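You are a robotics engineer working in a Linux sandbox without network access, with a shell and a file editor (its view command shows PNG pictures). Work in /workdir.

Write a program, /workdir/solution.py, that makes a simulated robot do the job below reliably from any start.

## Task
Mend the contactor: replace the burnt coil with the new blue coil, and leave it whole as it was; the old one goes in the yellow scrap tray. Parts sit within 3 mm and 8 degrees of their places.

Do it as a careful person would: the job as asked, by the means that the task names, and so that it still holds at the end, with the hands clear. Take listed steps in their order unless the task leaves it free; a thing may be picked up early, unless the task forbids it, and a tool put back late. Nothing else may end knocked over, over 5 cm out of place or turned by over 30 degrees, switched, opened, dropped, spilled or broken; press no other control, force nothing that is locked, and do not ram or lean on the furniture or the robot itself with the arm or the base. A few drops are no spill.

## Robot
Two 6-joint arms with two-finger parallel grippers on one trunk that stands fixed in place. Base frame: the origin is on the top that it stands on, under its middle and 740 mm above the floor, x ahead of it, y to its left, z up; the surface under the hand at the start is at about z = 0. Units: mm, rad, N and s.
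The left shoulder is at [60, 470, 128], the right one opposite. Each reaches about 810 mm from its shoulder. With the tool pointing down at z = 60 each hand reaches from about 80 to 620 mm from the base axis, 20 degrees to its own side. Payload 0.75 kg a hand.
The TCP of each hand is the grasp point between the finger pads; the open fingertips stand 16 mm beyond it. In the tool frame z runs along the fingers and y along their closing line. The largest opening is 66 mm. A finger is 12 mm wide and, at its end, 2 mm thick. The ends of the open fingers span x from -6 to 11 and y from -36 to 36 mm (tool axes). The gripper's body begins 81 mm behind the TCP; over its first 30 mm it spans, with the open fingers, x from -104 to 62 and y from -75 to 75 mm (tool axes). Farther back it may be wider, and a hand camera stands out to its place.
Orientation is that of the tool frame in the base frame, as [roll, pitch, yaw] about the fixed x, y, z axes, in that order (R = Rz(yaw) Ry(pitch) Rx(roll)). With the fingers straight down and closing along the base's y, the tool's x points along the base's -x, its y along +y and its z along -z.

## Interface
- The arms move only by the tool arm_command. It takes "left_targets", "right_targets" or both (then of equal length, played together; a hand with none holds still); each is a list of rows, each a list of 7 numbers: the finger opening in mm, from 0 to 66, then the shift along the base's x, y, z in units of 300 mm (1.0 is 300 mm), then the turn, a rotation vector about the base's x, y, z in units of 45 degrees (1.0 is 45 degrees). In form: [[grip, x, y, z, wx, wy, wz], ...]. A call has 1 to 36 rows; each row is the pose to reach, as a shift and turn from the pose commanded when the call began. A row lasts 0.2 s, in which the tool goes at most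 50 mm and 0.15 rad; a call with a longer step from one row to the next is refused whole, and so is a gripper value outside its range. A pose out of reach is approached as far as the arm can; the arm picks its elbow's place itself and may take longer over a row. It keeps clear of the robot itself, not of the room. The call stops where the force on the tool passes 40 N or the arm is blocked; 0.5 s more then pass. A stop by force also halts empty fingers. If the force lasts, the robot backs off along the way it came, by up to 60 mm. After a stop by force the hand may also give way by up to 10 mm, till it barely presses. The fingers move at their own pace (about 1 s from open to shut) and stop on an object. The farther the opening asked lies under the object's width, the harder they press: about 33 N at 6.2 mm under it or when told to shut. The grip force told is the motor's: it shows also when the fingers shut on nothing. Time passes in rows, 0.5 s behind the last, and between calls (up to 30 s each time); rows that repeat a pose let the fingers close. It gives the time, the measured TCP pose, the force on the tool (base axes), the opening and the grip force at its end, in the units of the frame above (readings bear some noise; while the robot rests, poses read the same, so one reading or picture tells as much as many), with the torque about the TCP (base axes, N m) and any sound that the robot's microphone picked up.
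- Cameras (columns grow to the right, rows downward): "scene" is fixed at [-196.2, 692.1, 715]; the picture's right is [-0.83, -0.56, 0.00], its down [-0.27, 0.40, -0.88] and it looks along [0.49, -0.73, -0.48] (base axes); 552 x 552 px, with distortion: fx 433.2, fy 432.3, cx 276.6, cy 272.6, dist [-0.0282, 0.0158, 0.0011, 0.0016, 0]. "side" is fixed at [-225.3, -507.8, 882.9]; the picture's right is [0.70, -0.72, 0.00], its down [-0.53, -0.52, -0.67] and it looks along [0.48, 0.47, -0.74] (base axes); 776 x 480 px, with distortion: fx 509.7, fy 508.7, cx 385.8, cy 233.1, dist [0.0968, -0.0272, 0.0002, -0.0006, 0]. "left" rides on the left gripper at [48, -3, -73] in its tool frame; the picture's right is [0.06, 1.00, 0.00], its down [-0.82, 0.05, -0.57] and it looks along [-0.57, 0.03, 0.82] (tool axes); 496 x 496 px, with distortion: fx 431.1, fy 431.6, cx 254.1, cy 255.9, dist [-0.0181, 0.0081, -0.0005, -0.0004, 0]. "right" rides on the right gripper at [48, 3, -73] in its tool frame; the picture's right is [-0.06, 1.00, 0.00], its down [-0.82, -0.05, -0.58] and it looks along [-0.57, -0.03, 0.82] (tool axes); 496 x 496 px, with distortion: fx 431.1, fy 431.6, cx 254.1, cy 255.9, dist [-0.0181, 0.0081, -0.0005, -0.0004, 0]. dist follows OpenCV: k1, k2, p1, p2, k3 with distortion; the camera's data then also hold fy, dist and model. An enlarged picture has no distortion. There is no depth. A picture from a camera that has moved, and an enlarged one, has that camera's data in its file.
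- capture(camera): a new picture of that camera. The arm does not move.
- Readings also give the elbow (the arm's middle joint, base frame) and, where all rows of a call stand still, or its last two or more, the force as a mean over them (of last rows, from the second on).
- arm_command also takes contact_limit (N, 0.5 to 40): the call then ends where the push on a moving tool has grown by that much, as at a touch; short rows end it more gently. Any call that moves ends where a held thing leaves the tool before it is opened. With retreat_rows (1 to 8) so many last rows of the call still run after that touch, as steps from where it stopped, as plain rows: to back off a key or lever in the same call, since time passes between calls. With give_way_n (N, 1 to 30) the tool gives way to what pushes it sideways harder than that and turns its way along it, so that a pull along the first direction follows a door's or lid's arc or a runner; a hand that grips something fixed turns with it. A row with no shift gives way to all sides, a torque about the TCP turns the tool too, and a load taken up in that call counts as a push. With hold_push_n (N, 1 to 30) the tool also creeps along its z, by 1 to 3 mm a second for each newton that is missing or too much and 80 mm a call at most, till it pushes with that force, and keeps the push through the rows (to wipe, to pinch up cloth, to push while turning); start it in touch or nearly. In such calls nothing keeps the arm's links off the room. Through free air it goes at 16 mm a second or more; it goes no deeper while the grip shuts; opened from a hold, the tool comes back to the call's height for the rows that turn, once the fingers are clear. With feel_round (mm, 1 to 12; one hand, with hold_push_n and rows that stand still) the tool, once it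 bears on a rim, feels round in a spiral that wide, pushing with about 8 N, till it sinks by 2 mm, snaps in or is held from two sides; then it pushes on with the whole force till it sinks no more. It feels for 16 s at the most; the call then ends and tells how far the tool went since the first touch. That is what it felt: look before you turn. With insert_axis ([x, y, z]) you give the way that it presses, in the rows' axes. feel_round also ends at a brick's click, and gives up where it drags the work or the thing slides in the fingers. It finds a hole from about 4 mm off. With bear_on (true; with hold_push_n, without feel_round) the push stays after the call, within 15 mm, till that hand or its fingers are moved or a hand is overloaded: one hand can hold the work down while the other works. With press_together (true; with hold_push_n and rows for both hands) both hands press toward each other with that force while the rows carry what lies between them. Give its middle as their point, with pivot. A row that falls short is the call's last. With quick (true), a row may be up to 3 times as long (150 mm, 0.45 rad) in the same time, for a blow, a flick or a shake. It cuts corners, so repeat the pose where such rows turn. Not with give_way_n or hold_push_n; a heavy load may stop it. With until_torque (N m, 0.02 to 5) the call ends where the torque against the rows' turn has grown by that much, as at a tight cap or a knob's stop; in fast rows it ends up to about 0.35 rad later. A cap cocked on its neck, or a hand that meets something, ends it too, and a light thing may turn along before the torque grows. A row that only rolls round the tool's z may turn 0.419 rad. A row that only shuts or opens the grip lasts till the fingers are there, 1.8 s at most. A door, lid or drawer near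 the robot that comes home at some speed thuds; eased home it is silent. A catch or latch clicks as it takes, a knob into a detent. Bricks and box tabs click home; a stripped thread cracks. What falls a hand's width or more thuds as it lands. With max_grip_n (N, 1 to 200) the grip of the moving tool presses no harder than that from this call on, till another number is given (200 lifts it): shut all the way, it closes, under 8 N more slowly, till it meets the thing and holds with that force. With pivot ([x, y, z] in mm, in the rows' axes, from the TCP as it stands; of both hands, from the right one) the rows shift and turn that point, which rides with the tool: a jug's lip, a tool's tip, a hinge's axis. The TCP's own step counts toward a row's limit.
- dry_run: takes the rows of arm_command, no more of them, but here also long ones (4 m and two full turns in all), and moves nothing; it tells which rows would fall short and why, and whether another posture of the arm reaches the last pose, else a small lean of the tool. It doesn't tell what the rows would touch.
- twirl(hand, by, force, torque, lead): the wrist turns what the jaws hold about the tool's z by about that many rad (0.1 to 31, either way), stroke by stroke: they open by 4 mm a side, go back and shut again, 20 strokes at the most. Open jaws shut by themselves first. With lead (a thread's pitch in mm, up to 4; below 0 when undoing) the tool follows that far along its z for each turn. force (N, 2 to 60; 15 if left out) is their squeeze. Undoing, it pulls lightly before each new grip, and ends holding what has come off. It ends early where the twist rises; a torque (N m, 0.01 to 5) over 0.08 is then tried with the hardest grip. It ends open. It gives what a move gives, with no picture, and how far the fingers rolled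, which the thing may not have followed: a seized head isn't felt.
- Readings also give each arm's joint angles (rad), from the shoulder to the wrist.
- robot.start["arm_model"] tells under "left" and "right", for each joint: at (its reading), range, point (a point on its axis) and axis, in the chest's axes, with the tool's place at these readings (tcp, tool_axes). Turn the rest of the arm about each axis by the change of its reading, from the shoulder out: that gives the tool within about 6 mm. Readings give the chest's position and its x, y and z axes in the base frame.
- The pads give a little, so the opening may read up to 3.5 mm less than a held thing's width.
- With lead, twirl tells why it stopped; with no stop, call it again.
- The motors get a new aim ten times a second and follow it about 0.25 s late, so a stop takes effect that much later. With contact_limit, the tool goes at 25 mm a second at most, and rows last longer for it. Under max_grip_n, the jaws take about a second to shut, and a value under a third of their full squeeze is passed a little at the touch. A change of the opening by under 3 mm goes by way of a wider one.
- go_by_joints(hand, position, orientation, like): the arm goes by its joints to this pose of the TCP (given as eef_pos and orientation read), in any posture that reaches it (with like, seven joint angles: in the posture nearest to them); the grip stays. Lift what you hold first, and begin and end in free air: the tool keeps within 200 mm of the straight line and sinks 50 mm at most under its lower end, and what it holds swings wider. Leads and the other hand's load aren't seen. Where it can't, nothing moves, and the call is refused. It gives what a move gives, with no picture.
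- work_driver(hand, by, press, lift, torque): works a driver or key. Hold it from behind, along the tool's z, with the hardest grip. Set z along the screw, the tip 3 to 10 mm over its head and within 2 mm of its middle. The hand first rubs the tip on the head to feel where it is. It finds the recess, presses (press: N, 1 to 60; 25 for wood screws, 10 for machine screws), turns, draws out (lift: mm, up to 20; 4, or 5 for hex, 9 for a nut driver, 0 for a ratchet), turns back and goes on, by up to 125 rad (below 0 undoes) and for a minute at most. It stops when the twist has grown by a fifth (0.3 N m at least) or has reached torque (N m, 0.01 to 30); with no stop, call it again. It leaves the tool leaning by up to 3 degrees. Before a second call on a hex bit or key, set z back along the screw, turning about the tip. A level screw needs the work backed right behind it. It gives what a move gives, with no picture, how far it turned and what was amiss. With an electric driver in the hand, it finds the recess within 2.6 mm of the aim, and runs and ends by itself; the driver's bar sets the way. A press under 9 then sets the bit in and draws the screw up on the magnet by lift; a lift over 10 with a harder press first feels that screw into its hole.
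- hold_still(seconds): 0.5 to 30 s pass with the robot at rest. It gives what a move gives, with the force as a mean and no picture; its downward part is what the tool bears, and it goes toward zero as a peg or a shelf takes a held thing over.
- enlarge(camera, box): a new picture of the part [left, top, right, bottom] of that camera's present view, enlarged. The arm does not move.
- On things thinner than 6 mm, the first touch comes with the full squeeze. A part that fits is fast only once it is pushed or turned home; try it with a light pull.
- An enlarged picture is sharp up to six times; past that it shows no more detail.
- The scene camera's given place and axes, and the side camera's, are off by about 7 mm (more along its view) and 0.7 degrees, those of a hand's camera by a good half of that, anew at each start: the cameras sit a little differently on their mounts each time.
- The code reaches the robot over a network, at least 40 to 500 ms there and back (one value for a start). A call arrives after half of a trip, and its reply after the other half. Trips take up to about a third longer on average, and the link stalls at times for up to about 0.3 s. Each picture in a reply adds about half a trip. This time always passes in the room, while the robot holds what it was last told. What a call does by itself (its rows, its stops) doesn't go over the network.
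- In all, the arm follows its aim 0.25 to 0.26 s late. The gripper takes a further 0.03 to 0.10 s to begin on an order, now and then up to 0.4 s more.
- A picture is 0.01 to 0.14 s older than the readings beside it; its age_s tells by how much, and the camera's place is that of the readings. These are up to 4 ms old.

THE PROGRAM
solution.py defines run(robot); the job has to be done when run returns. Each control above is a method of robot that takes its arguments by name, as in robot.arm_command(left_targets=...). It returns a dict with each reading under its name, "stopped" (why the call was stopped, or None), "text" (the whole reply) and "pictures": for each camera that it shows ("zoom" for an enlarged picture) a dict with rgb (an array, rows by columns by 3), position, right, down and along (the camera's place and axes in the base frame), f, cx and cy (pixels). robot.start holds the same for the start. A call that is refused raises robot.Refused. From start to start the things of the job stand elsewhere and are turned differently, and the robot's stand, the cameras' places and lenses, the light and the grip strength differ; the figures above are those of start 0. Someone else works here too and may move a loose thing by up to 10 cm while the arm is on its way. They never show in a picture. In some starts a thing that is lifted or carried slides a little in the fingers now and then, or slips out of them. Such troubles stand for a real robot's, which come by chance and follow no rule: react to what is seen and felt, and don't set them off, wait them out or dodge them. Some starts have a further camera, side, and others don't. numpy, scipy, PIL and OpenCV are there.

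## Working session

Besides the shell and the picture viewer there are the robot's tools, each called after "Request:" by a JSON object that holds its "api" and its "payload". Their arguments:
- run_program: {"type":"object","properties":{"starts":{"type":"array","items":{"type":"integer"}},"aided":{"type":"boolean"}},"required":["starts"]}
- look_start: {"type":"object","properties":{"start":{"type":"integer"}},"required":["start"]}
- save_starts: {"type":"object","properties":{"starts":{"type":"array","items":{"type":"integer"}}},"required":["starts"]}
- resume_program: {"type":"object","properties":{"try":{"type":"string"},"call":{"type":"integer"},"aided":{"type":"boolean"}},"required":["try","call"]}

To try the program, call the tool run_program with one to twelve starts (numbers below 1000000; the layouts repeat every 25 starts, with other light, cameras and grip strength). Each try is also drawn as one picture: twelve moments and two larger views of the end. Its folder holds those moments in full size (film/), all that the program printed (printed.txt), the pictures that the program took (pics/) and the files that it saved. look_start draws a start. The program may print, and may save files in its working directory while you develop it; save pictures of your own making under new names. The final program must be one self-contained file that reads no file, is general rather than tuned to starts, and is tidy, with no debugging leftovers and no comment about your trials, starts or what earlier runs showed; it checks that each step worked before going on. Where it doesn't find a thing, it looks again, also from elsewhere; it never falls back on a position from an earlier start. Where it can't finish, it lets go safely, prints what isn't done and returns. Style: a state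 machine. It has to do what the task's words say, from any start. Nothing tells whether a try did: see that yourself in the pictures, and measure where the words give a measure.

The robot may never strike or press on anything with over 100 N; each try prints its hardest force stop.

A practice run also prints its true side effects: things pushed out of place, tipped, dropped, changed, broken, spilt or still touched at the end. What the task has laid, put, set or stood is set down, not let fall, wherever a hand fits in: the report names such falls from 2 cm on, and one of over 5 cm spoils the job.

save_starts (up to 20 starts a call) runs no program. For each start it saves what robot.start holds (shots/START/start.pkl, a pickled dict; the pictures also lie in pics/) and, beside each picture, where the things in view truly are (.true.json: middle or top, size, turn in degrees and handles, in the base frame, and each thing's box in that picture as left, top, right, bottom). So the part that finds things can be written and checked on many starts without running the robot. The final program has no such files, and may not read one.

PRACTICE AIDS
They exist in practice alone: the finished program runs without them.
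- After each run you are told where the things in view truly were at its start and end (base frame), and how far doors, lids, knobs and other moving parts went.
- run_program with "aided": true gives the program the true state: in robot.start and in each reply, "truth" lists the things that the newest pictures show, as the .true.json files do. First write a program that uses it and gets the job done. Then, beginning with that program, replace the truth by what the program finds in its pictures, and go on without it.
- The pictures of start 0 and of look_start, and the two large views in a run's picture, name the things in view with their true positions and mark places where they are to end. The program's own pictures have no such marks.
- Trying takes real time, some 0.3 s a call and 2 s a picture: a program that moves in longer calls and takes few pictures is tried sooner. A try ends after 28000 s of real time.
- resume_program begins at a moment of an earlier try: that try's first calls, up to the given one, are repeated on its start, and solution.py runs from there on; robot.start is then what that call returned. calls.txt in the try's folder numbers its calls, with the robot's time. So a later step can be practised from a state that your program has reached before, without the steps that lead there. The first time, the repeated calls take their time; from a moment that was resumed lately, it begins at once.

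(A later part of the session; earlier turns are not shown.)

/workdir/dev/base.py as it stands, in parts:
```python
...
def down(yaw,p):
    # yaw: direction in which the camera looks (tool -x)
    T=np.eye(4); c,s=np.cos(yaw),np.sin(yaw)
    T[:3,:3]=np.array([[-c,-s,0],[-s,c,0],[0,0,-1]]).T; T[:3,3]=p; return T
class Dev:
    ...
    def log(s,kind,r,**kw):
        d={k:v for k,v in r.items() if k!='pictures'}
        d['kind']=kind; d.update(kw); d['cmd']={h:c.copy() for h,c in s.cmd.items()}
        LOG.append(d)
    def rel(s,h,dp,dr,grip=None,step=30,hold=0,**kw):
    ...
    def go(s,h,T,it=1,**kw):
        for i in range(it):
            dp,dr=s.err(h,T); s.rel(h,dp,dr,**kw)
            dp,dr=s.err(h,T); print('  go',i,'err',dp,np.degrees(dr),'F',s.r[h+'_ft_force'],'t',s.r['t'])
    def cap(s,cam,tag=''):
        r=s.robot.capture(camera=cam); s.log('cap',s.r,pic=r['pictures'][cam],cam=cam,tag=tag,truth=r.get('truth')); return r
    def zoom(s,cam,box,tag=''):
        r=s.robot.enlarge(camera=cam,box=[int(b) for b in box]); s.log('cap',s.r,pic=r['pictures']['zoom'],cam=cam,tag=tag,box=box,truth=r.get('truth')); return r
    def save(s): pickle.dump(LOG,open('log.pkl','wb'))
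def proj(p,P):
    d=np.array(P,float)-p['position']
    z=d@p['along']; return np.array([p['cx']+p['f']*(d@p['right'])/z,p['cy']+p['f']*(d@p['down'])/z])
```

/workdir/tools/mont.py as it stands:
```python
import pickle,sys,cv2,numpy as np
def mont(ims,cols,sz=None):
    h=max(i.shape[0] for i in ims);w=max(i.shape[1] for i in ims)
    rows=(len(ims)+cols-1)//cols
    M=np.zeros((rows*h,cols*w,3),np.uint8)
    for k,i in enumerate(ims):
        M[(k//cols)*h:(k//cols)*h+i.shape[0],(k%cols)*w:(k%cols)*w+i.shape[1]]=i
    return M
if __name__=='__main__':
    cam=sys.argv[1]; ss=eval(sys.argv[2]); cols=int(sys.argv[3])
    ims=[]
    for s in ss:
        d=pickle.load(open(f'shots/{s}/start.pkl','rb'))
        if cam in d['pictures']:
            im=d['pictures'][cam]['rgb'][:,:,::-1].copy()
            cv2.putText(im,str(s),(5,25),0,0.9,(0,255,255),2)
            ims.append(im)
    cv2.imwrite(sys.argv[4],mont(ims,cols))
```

```bash
cd /workdir; sed -i "s/dp,dr=s.err(h,T); print('  go',i,'err',dp,np.degrees(dr),'F',s.r\[h+'_ft_force'\],'t',s.r\['t'\])/dp,dr=s.err(h,T)/" dev/base.py
cat > dev/e2.py <<'E'
def lookat(h,C,P,up=(0,0,1)):
    # tool pose whose camera sits at C and looks at P; image down = up-ish
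    a=np.array(P,float)-C; a/=np.linalg.norm(a)
    dn=np.array(up,float)-a*(a@np.array(up,float)); dn/=np.linalg.norm(dn)
    r=np.cross(dn,a); Rc=np.array([r,dn,a]).T
    Rtc=np.array([[0,1,0],[-0.82,0,-0.572],[-0.572,0,0.82]]).T
    u,_,v=np.linalg.svd(Rc@Rtc.T); R=u@v
    T=np.eye(4); T[:3,:3]=R; T[:3,3]=np.array(C)-R@np.array([48,0,-73]); return T
def run(robot):
    d=Dev(robot); h='right'; Y=np.pi/2; X=248.0
    def fixed(tag,P=(250,-70,45),w=45):
        for cam in ('scene','side'):
            u=proj(robot.start['pictures'][cam],P); a=1 if cam=='scene' else 1.6
            d.zoom(cam,[u[0]-w*a,u[1]-w,u[0]+w*a,u[1]+w],tag)
    def stage(tag):
        d.go(h,down(Y,[X,-150,200])); d.cap(h,tag+'A')
        d.zoom(h,[130,0,400,270],tag+'Az')
        d.go(h,down(Y,[X,-110,160]),it=2); d.cap(h,tag+'B')
        d.cap('left',tag+'L'); d.zoom('left',[128,128,368,368],tag+'Lz')
    d.go('left',down(0,[250,300,250]))
    d.go('left',lookat('left',np.array([110.,110,170]),[250,-70,50]),it=2)
    d.go(h,down(Y,[X,-200,250]))
    for name,zg,zb,park in (('cover',99,78,(330,-390)),('arm',82,60,(380,-270)),('ret',65,46,(290,-260)),('coil',46,20,(130,-291))):
        stage(name)
        d.go(h,down(Y,[X,-70,140]),it=2); d.cap(h,name+'C')
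        d.go(h,down(Y,[X,-70,zg+15]),it=2)
        d.go(h,down(Y,[X,-70,zg]),it=3); d.cap(h,name+'open')
        d.rel(h,np.zeros(3),np.zeros(3),grip=0,hold=2); print(name,d.r['right_eef_pos'],d.r['right_opening'],d.r['right_grip_force'],d.r['right_ft_force'])
        d.cap(h,name+'shut'); d.zoom('left',[128,100,368,340],name+'shutL')
        d.rel(h,np.array([0,0,25.]),np.zeros(3),step=5); print('   ',d.r['right_eef_pos'],d.r['right_opening'],d.r['right_ft_force'])
        d.cap(h,name+'up1');d.zoom('left',[128,100,368,340],name+'up1L')
        d.go(h,down(Y,[X,-70,150]),step=10)
        d.cap(h,name+'up2'); d.cap('left',name+'up2L')
        d.go(h,down(Y,[X,-120,170]),step=15); d.cap(h,name+'up3')
        d.go(h,down(Y,[*park,170]),step=25)
        d.go(h,down(Y,[*park,zg-zb+20]),it=2)
        d.rel(h,np.array([0,0,-35.]),np.zeros(3),step=5,contact_limit=5); print('   ',d.r['right_eef_pos'],d.r['right_opening'],d.r['right_ft_force'])
        d.rel(h,np.zeros(3),np.zeros(3),grip=66)
        d.go(h,down(Y,[*park,80])); d.cap(h,name+'park')
        d.go(h,down(Y,[park[0],park[1]-40,140])); d.cap(h,name+'park2')
        d.go(h,down(Y,[park[0],park[1]-20,200]))
        fixed(name+'gone')
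        d.save()
    stage('empty')
    d.go(h,down(Y,[X,-70,140]),it=2); d.cap(h,'emptyC')
    d.save()
E
cat dev/base.py dev/e2.py > solution.py
```

```text
(no output)
```

Request:
{"api": "run_program", "payload": {"starts": [0], "aided": true}}

```text
start 0: the program ran to its end; ended at 140 s after 175 calls; force stops 0; side effects: none; picture: runs/006_start0/film.png
truly, at the start (base frame, mm): new blue coil middle [359.0, -128.0, 13.0], turned 43.0 degrees; white coil retainer middle [250.0, -70.0, 51.0], turned -90.0 degrees; grey arc cover middle [250.0, -70.0, 90.0], turned -90.0 degrees; burnt coil middle [250.0, -70.0, 33.0], turned -90.0 degrees; scrap tray top [130.0, -291.0, 4.0], turned -55.0 degrees; clear fuse cover middle [320.0, 330.0, 18.0], turned -90.0 degrees; leaflet middle [554.0, 510.0, 133.0], turned -90.0 degrees; green fuse middle [220.0, 317.0, 15.0], turned -90.0 degrees; clear fuse cover middle [320.0, 270.0, 18.0], turned -90.0 degrees; insulating tape middle [495.0, -400.0, 10.0], turned 90.0 degrees; red fuse middle [220.0, 271.0, 15.0], turned -90.0 degrees; yellow scrap tray middle [130.0, -291.0, 15.0], turned -55.0 degrees; clear fuse cover middle [320.0, 210.0, 18.0], turned -90.0 degrees; green fuse middle [220.0, 225.0, 15.0], turned -90.0 degrees; marker pen middle [595.0, -470.0, 9.0], turned 115.0 degrees
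truly, at the end (base frame, mm): new blue coil middle [359.0, -128.0, 13.0], turned 43.0 degrees; white coil retainer middle [291.0, -260.0, 5.0], turned -90.0 degrees; red armature middle [381.0, -269.0, 12.0], turned -90.0 degrees; grey arc cover middle [332.0, -390.0, 12.0], turned -90.0 degrees; burnt coil middle [134.0, -289.0, 17.0], turned -90.0 degrees; scrap tray top [130.0, -291.0, 4.0], turned -55.0 degrees; green fuse middle [220.0, 225.0, 15.0], turned -90.0 degrees; clear fuse cover middle [320.0, 210.0, 18.0], turned -90.0 degrees; red fuse middle [220.0, 271.0, 15.0], turned -90.0 degrees; yellow scrap tray middle [130.0, -291.0, 15.0], turned -55.0 degrees; clear fuse cover middle [320.0, 270.0, 18.0], turned -90.0 degrees; green fuse middle [220.0, 317.0, 15.0], turned -90.0 degrees; leaflet middle [553.0, -125.0, 133.0], turned -100.0 degrees; clear fuse cover middle [320.0, 330.0, 18.0], turned -90.0 degrees; insulating tape middle [495.0, -400.0, 10.0], turned 90.0 degrees
cover [248.0, -70.0, 95.4] 53.1 32.3 [0.8, 2.6, 2.9]
    [246.2, -72.2, 107.7] 53.1 [0.3, 1.3, -3.5]
STOP stopped in row 7 (right hand): the force on the tool changed by as much as was asked; the commanded pose now lies on the row's line, as far along as the tool got
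    [331.3, -389.0, 16.6] 53.1 [-0.7, -0.4, 1.1]
arm [247.5, -70.3, 79.5] 31.3 33.2 [-0.8, -0.2, 0.4]
    [247.4, -71.7, 90.6] 31.3 [1.8, 4.0, -6.4]
STOP stopped in row 7 (right hand): the force on the tool changed by as much as was asked; the commanded pose now lies on the row's line, as far along as the tool got
    [380.1, -269.0, 18.5] 31.3 [0.7, 0.3, 1.7]
ret [247.4, -69.9, 64.0] 34.9 33.0 [-0.5, -1.1, 4.8]
    [246.5, -71.9, 74.7] 34.9 [0.4, 1.1, -3.5]
STOP stopped in row 7 (right hand): the force on the tool changed by as much as was asked; the commanded pose now lies on the row's line, as far along as the tool got
    [289.7, -259.5, 17.0] 34.9 [0.5, 0.9, 1.5]
coil [247.9, -70.6, 44.4] 43.5 32.6 [-2.2, -2.3, 2.5]
    [247.7, -71.0, 53.9] 43.5 [2.4, 4.8, -6.5]
STOP stopped in row 6 (right hand): the force on the tool changed by as much as was asked; the commanded pose now lies on the row's line, as far along as the tool got
    [131.0, -289.9, 27.3] 43.5 [0.2, 0.0, 2.2]
STOP stopped in row 3 (right hand): the arm was blocked (upper arm on something outside); the commanded pose is now the measured one
```

```bash
cd /workdir; cat > tools/tags.py <<'E'
import pickle,sys,cv2,re,numpy as np
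sys.path.insert(0,'/workdir/tools')
from mont import mont
L=pickle.load(open(sys.argv[1]+'/log.pkl','rb'))
ims=[]
for i,l in enumerate(L):
    if l['kind']=='cap' and re.fullmatch(sys.argv[2],l['tag']):
        im=l['pic']['rgb'][:,:,::-1].copy()
        if len(sys.argv)>4: im=(255*(im/255.)**float(sys.argv[4])).astype(np.uint8)
        cv2.putText(im,f"{i} {l['tag']}",(5,20),0,0.6,(0,255,255),2); ims.append(im)
cv2.imwrite('/workdir/view/a.png',mont(ims,int(sys.argv[3])))
E
python3 tools/tags.py runs/006_start0 '(arm|ret|coil|empty)(Az|B|Lz)' 3 0.7; python3 - <<'E'
import pickle
L=pickle.load(open('/workdir/runs/006_start0/log.pkl','rb'))
for l in L:
    if l['kind']=='move' and l['stopped'] and 'blocked' in l['stopped']: print(l['right_eef_pos'],l['right_elbow'],l['right_joint angles'],l['right_ft_force'])
E
```

```text
[130.0, -318.9, 120.6] [10.3, -574.2, 410.8] [1.14, -0.588, 0.0, 2.464, -0.003, 1.278, -0.426] [0.4, 0.1, 0.2]
```

View /workdir/view/a.png

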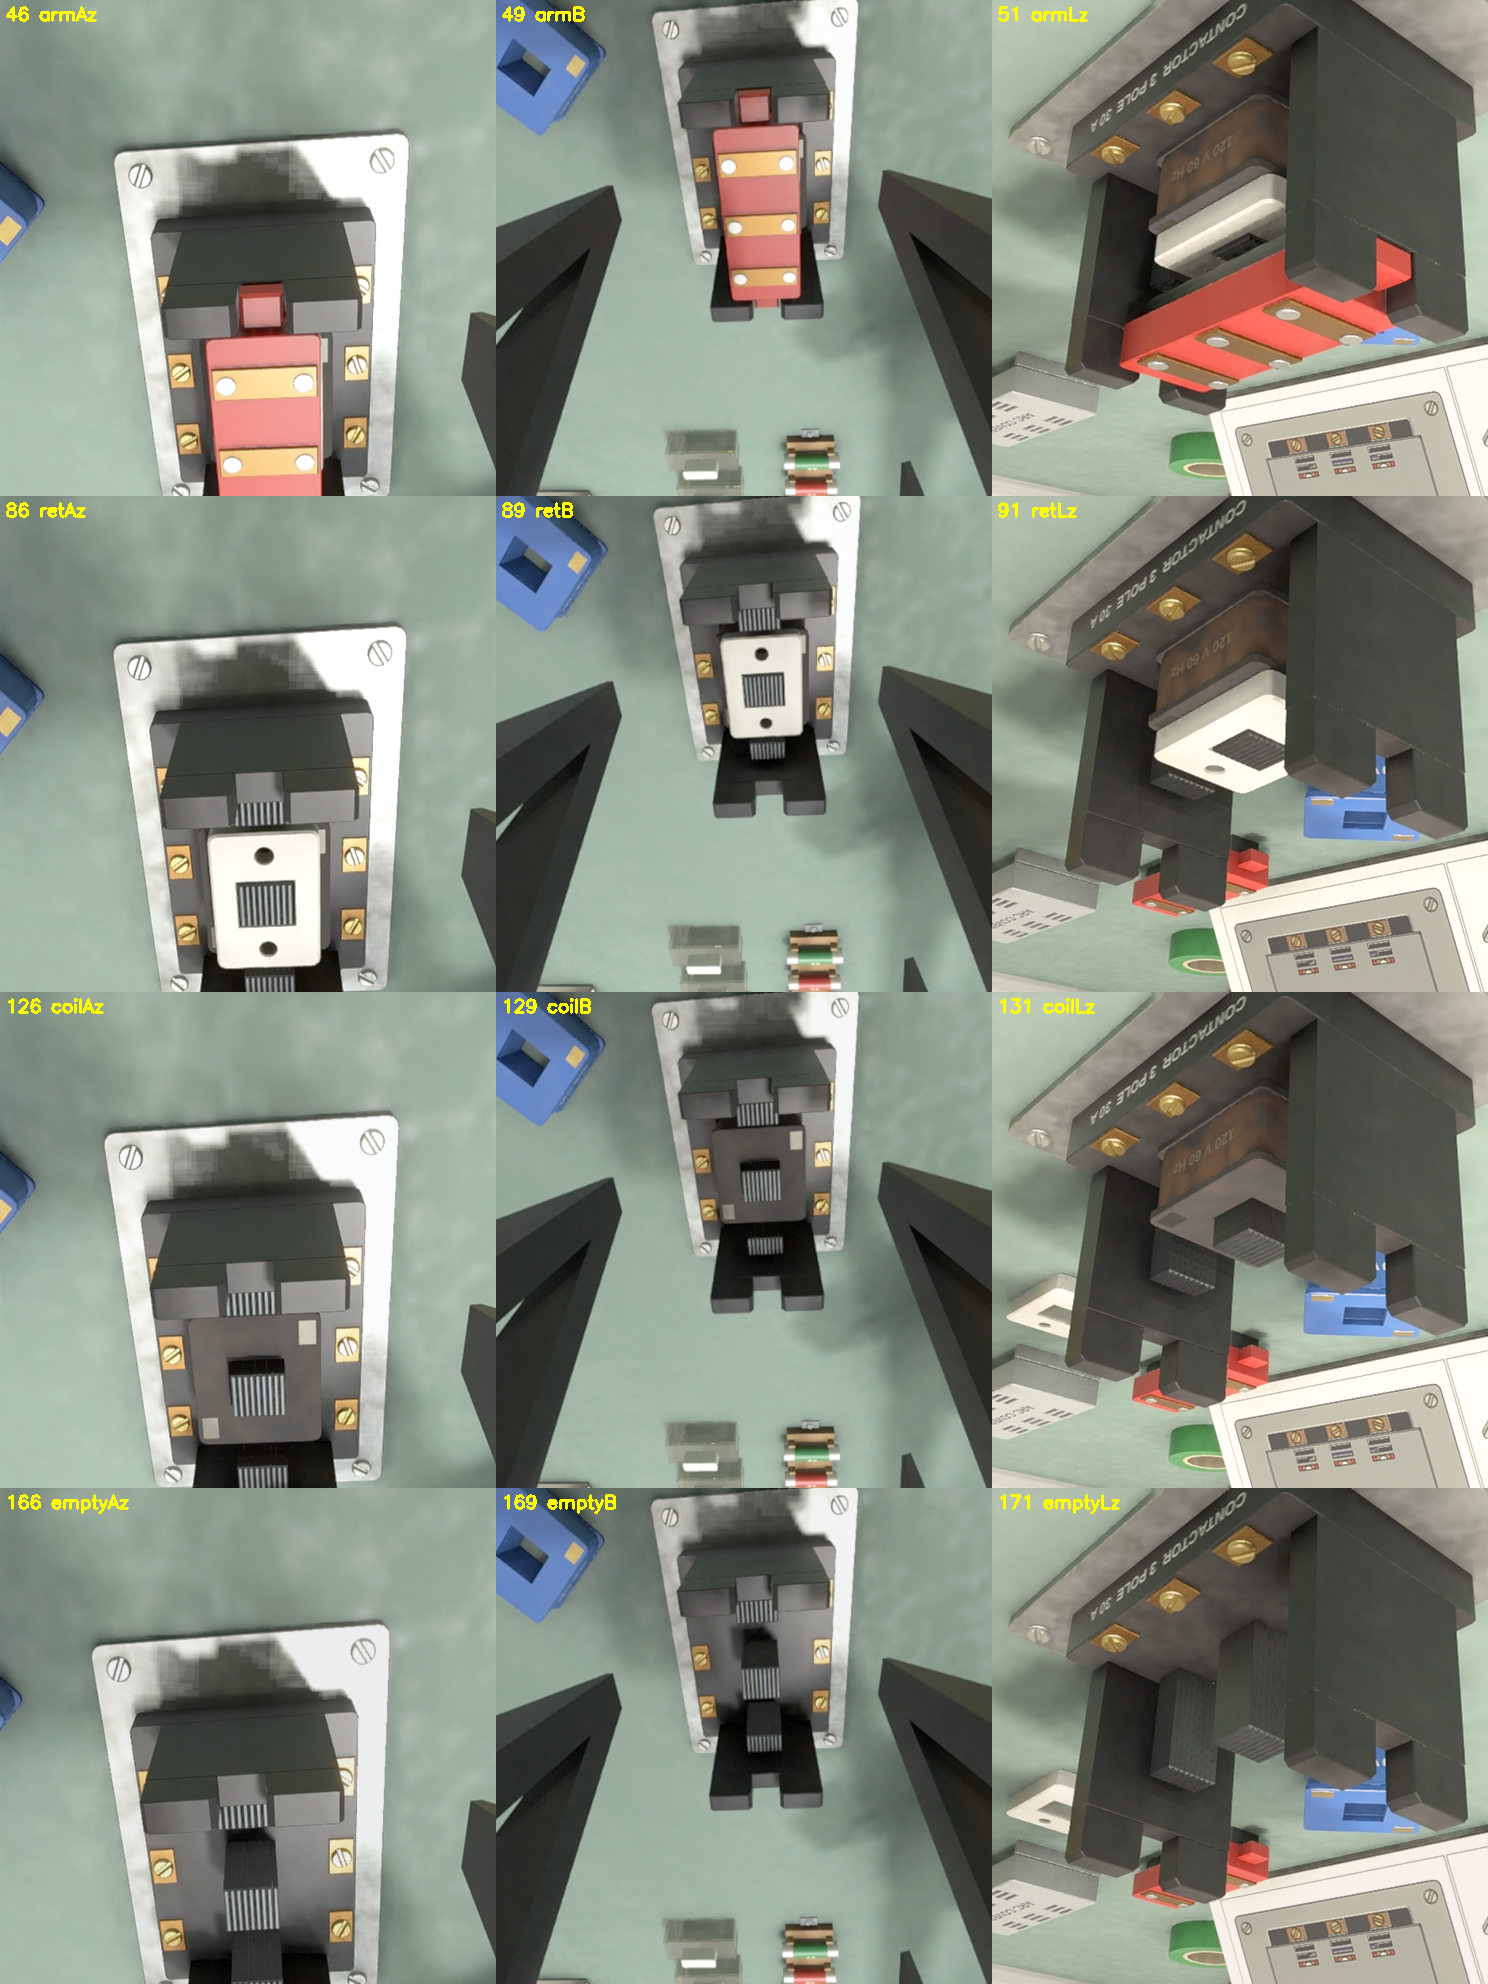

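```bash
cd /workdir; python3 tools/tags.py runs/006_start0 '(cover|arm|ret|coil)(shut|up1|up2|up3)' 4 0.7
```

```text
(no output)
```

View /workdir/view/a.png

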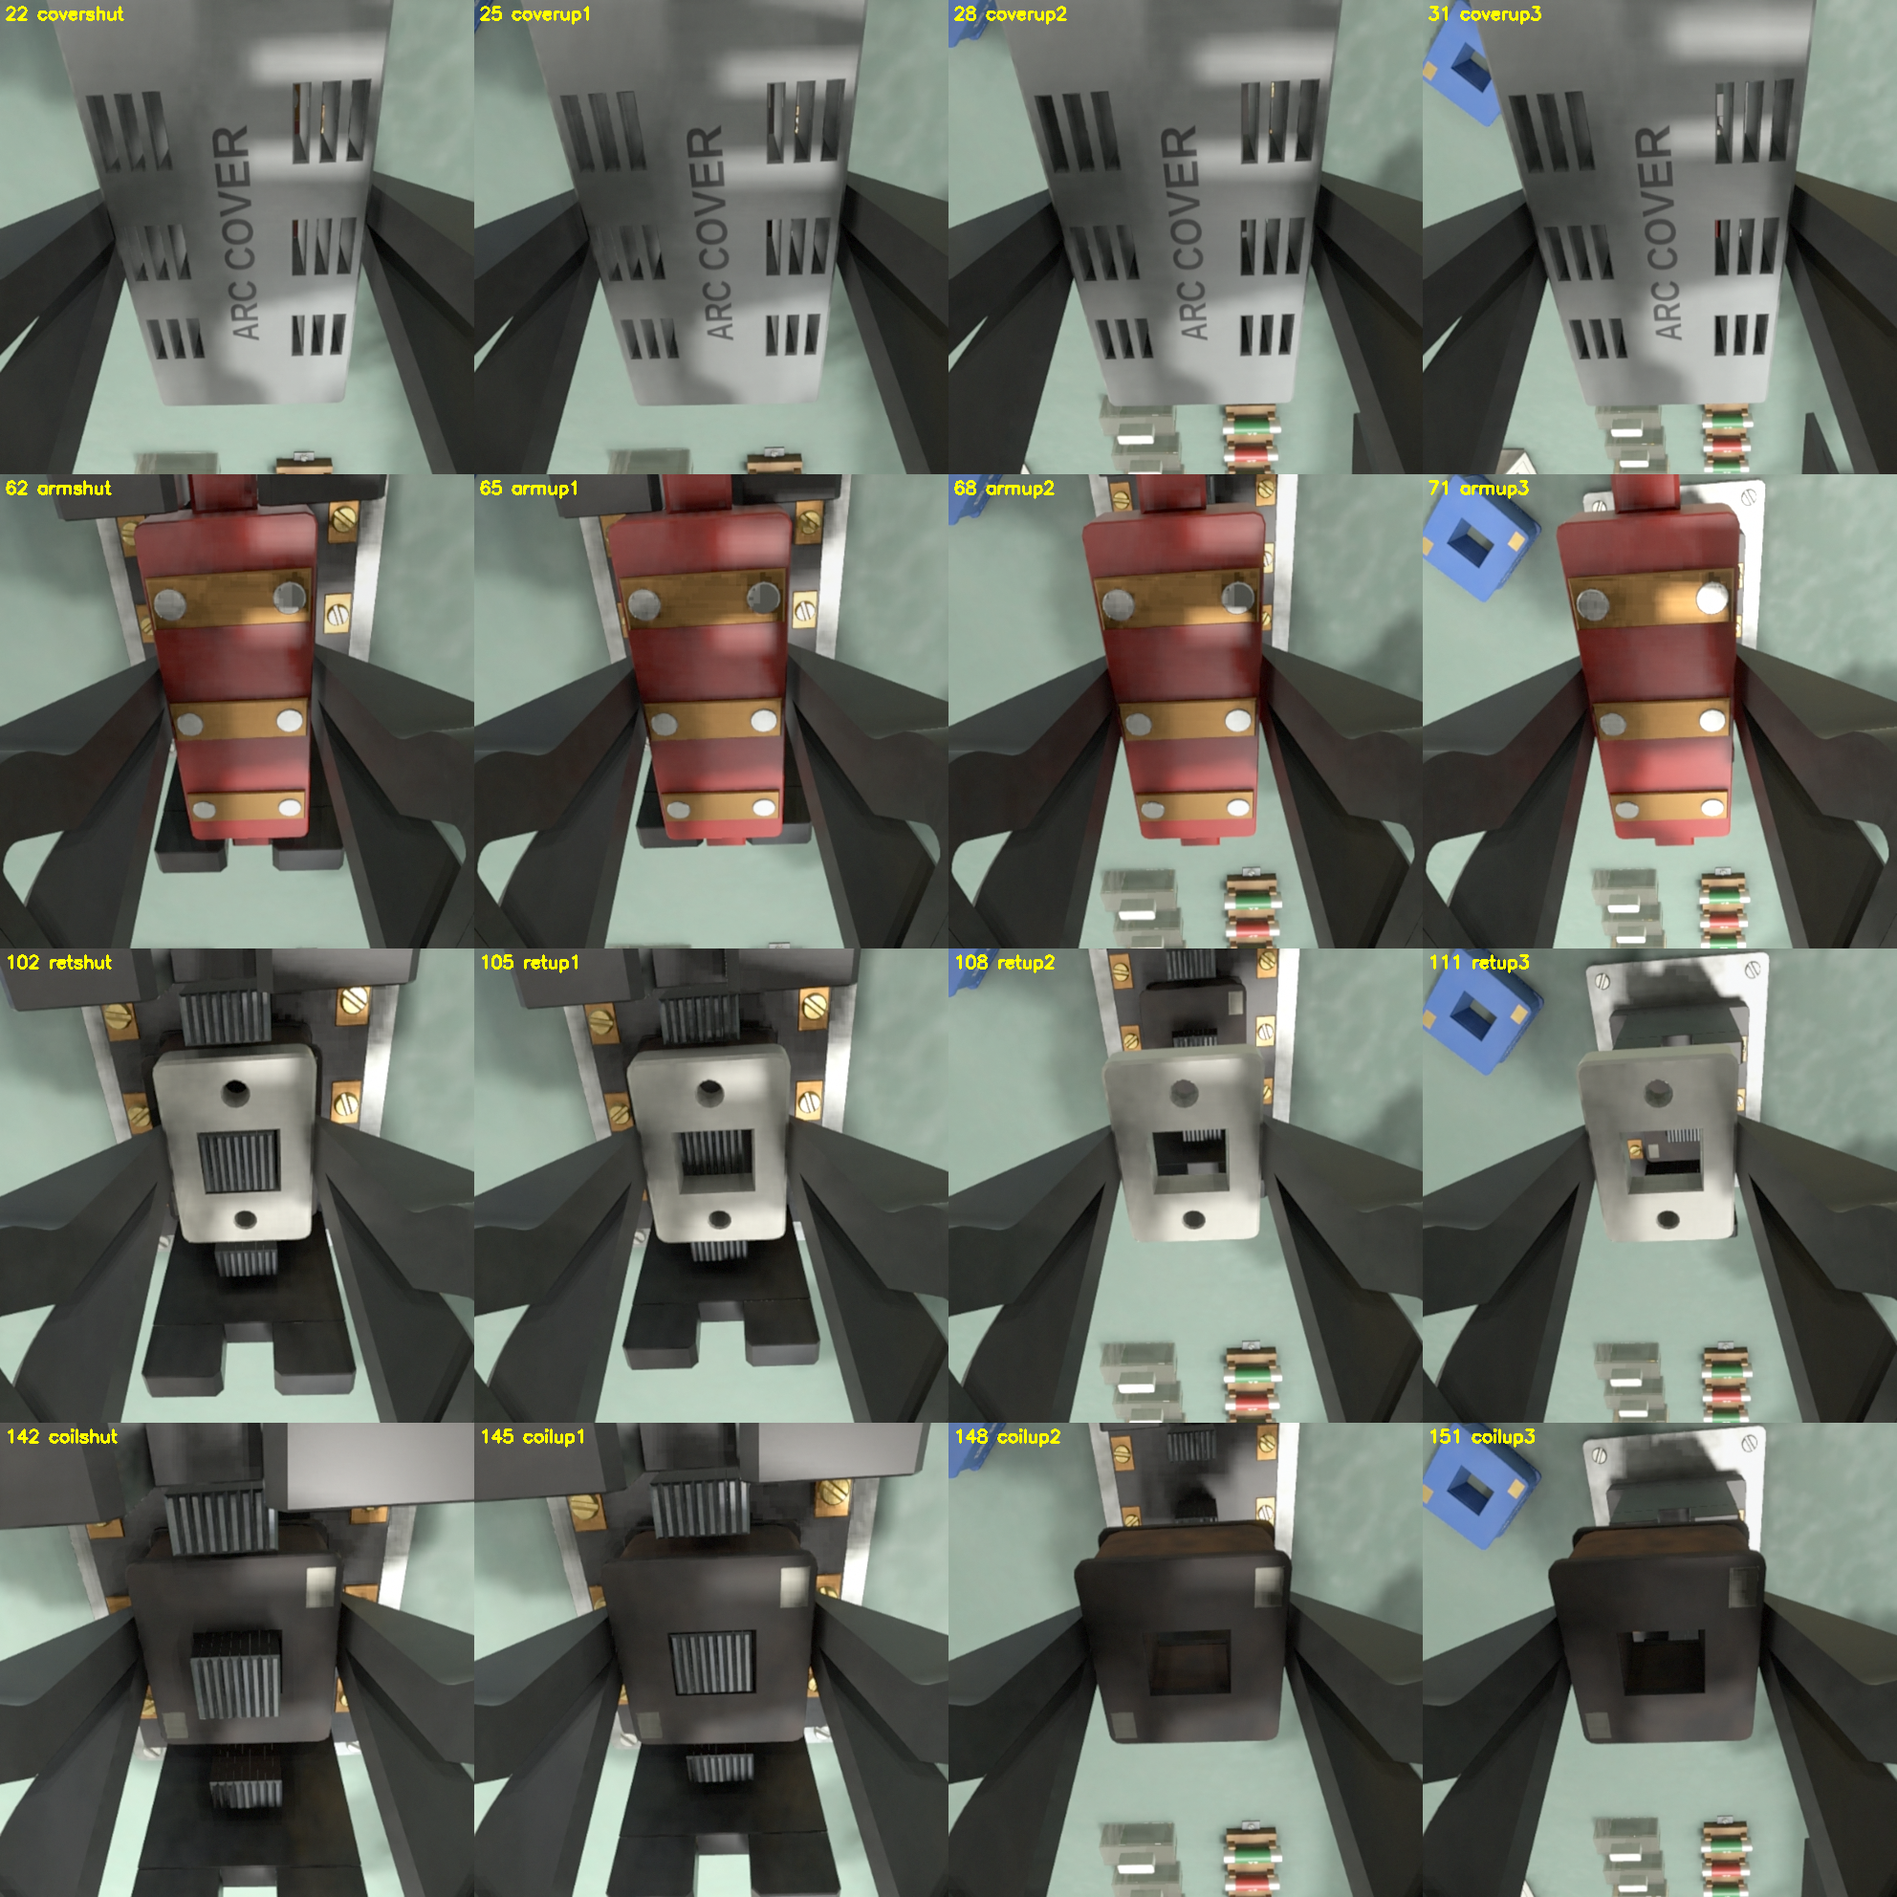

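```bash
cd /workdir; python3 tools/tags.py runs/006_start0 '(coverLz|covershutL|coverup1L|armup1L|coverup2L|armup2L|retshutL|coilshutL|coverL)' 3 0.7; cp view/a.png view/b.png;  python3 tools/tags.py runs/006_start0 '(cover|coil)gone' 2 0.6
```

```text
(no output)
```

View /workdir/view/b.png

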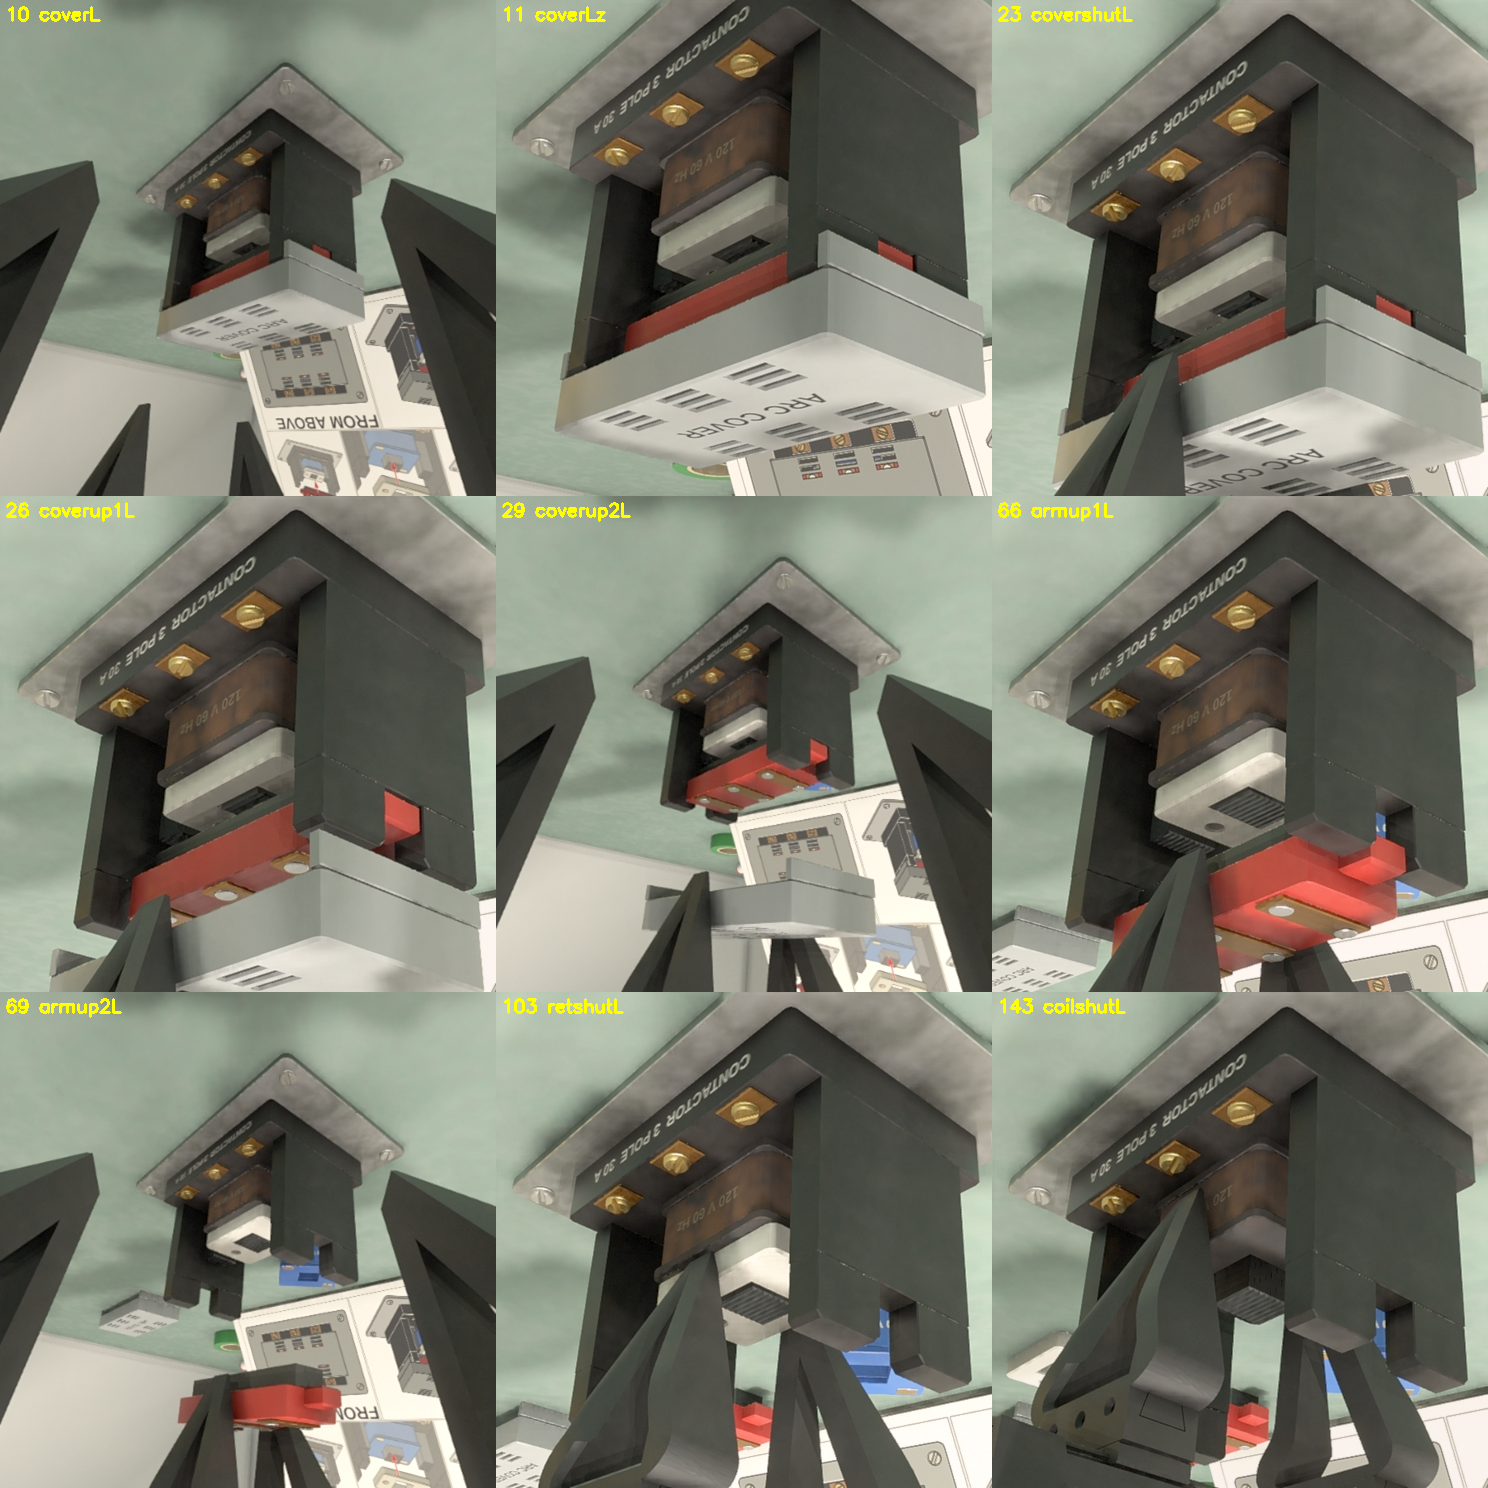

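View /workdir/view/a.png

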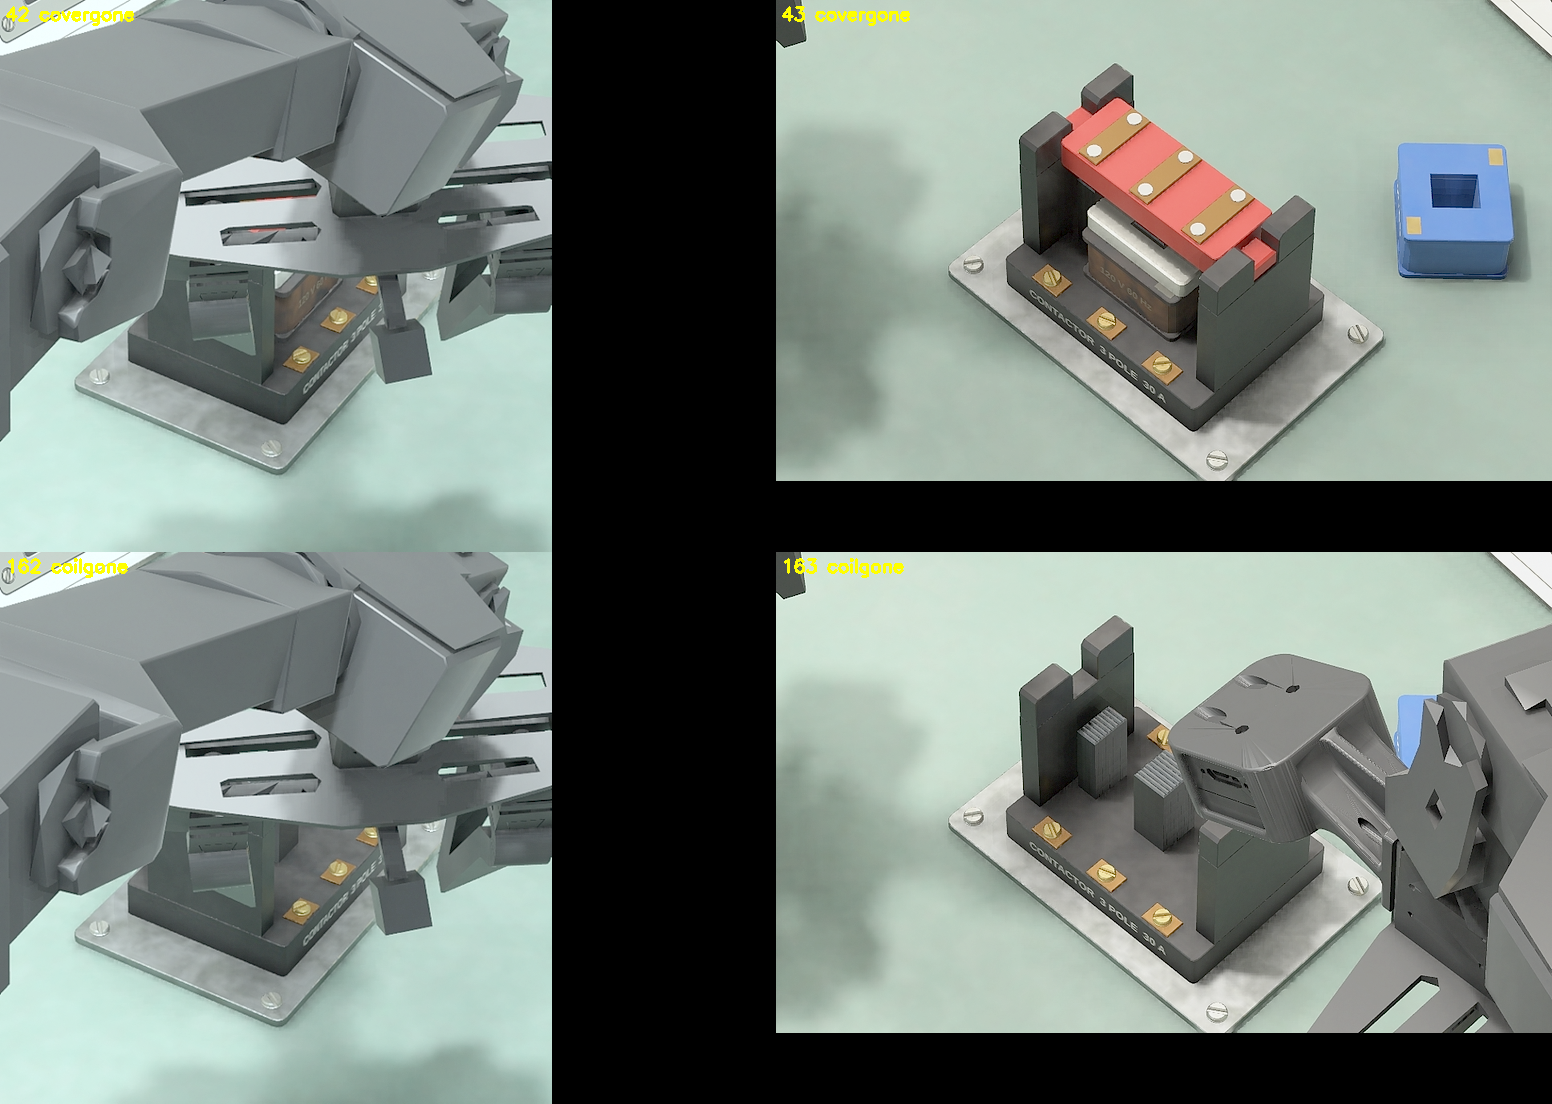

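```bash
cd /workdir; cat > tools/crop.py <<'E'
import pickle,sys,cv2,numpy as np
def grid(im,x0,y0,x1,y1,s,step=20,gam=0.6):
    c=im[y0:y1,x0:x1]; c=(255*(c/255.)**gam).astype(np.uint8)
    c=cv2.resize(c,None,fx=s,fy=s,interpolation=cv2.INTER_CUBIC)
    for x in range((x0//step+1)*step,x1,step):
        X=int((x-x0+.5)*s); cv2.putText(c,str(x),(X-12,12),0,0.4,(0,255,255),1)
        for y in range((y0//step+1)*step,y1,step):
            cv2.circle(c,(X,int((y-y0+.5)*s)),1,(0,255,255),-1)
    for y in range((y0//step+1)*step,y1,step): cv2.putText(c,str(y),(0,int((y-y0+.5)*s)+4),0,0.4,(0,255,255),1)
    return c
if __name__=='__main__':
    L=pickle.load(open(sys.argv[1]+'/log.pkl','rb'))
    im=L[int(sys.argv[2])]['pic']['rgb'][:,:,::-1]
    cv2.imwrite(sys.argv[8] if len(sys.argv)>8 else '/workdir/view/a.png',grid(im,*map(int,sys.argv[3:8])))
E
python3 - <<'E'
import pickle,numpy as np
np.set_printoptions(precision=1,suppress=True)
L=pickle.load(open('/workdir/runs/006_start0/log.pkl','rb'))
def ray(p,u): 
    d=p['along']+p['right']*(u[0]-p['cx'])/p['f']+p['down']*(u[1]-p['cy'])/p.get('fy',p['f']); return d
def atz(i,u,z):
    p=L[i]['pic']; d=ray(p,u); return p['position']+d*(z-p['position'][2])/d[2]
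def proj(i,P):
    p=L[i]['pic']; d=np.array(P)-p['position']; return np.array([p['cx']+p['f']*d@p['right']/(d@p['along']),p['cy']+p['f']*d@p['down']/(d@p['along'])])
o=776
S={'scrA':((973-o,264),5),'scrB':((1217-o,459),5),'scrC':((1357-o,333),5),'t1':((1052-o,277),22),'t2':((1106-o,321),22),'t3':((1162-o,364),22),
'basecorner':((1196-o,409),20),'baseL':((1007-o,256),20),'baseR':((1324-o,292),20),'basebot':((1194-o,430),3),
'r1':((1094-o,150),84),'r2':((1134-o,119),84),'r3':((1145-o,189),84),'r4':((1185-o,157),84),'r5':((1198-o,229),84),'r6':((1237-o,196),84),
'postfoot':((1213-o,392),20),'postfoot2':((1198-o,379),20),'postfootL':((1039-o,254),20),'postfootL2':((1024-o,241),20),
'pl':((947-o,268),3),'pr':((1386-o,337),3),
'c1':((1399-o,143),26),'c2':((1507-o,144),26),'c3':((1513-o,240),26),'c4':((1403-o,237),26),'h1':((1431-o,174),26),'h2':((1478-o,175),26),'h3':((1480-o,208),26),'h4':((1432-o,207),26),
'pad1':((1496-o,157),26),'pad2':((1414-o,225),26)}
for k,(u,z) in S.items(): print(k,atz(43,u,z))
for z in (70,80,85,90,95): print(z,proj(43,atz(43,(1213-o,392),20)*[1,1,0]+[0,0,z])+[o,0])
E
```

```text
scrA [210.7  -0.5   5. ]
scrB [ 211. -134.    5.]
scrC [ 292.4 -133.9    5. ]
t1 [219.4 -37.2  22. ]
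t2 [219.  -67.4  22. ]
t3 [219.4 -97.   22. ]
basecorner [ 214.4 -119.5   20. ]
baseL [215.4 -16.   20. ]
baseR [ 289.5 -118.1   20. ]
basebot [ 215.5 -117.9    3. ]
r1 [240.9 -40.   84. ]
r2 [262.6 -40.2  84. ]
r3 [240.7 -67.1  84. ]
r4 [262.5 -67.2  84. ]
r5 [240.7 -94.3  84. ]
r6 [262.2 -94.1  84. ]
postfoot [ 224.6 -118.9   20. ]
postfoot2 [ 225.  -110.7   20. ]
postfootL [224.9 -24.4  20. ]
postfootL2 [225.3 -15.5  20. ]
pl [203.    6.8   3. ]
pr [ 300.1 -142.5    3. ]
c1 [364. -93.  26.]
c2 [ 394.3 -125.    26. ]
c3 [ 357.2 -157.7   26. ]
c4 [ 328.1 -125.4   26. ]
h1 [ 360.6 -112.8   26. ]
h2 [ 373.4 -126.8   26. ]
h3 [ 360.7 -138.1   26. ]
h4 [ 347.8 -124.    26. ]
pad1 [ 385.8 -126.1   26. ]
pad2 [ 335.7 -124.7   26. ]
70 [1216.3  314.1]
80 [1216.9  297.8]
85 [1217.3  289.6]
90 [1217.6  281.3]
95 [1218.  273.]
```

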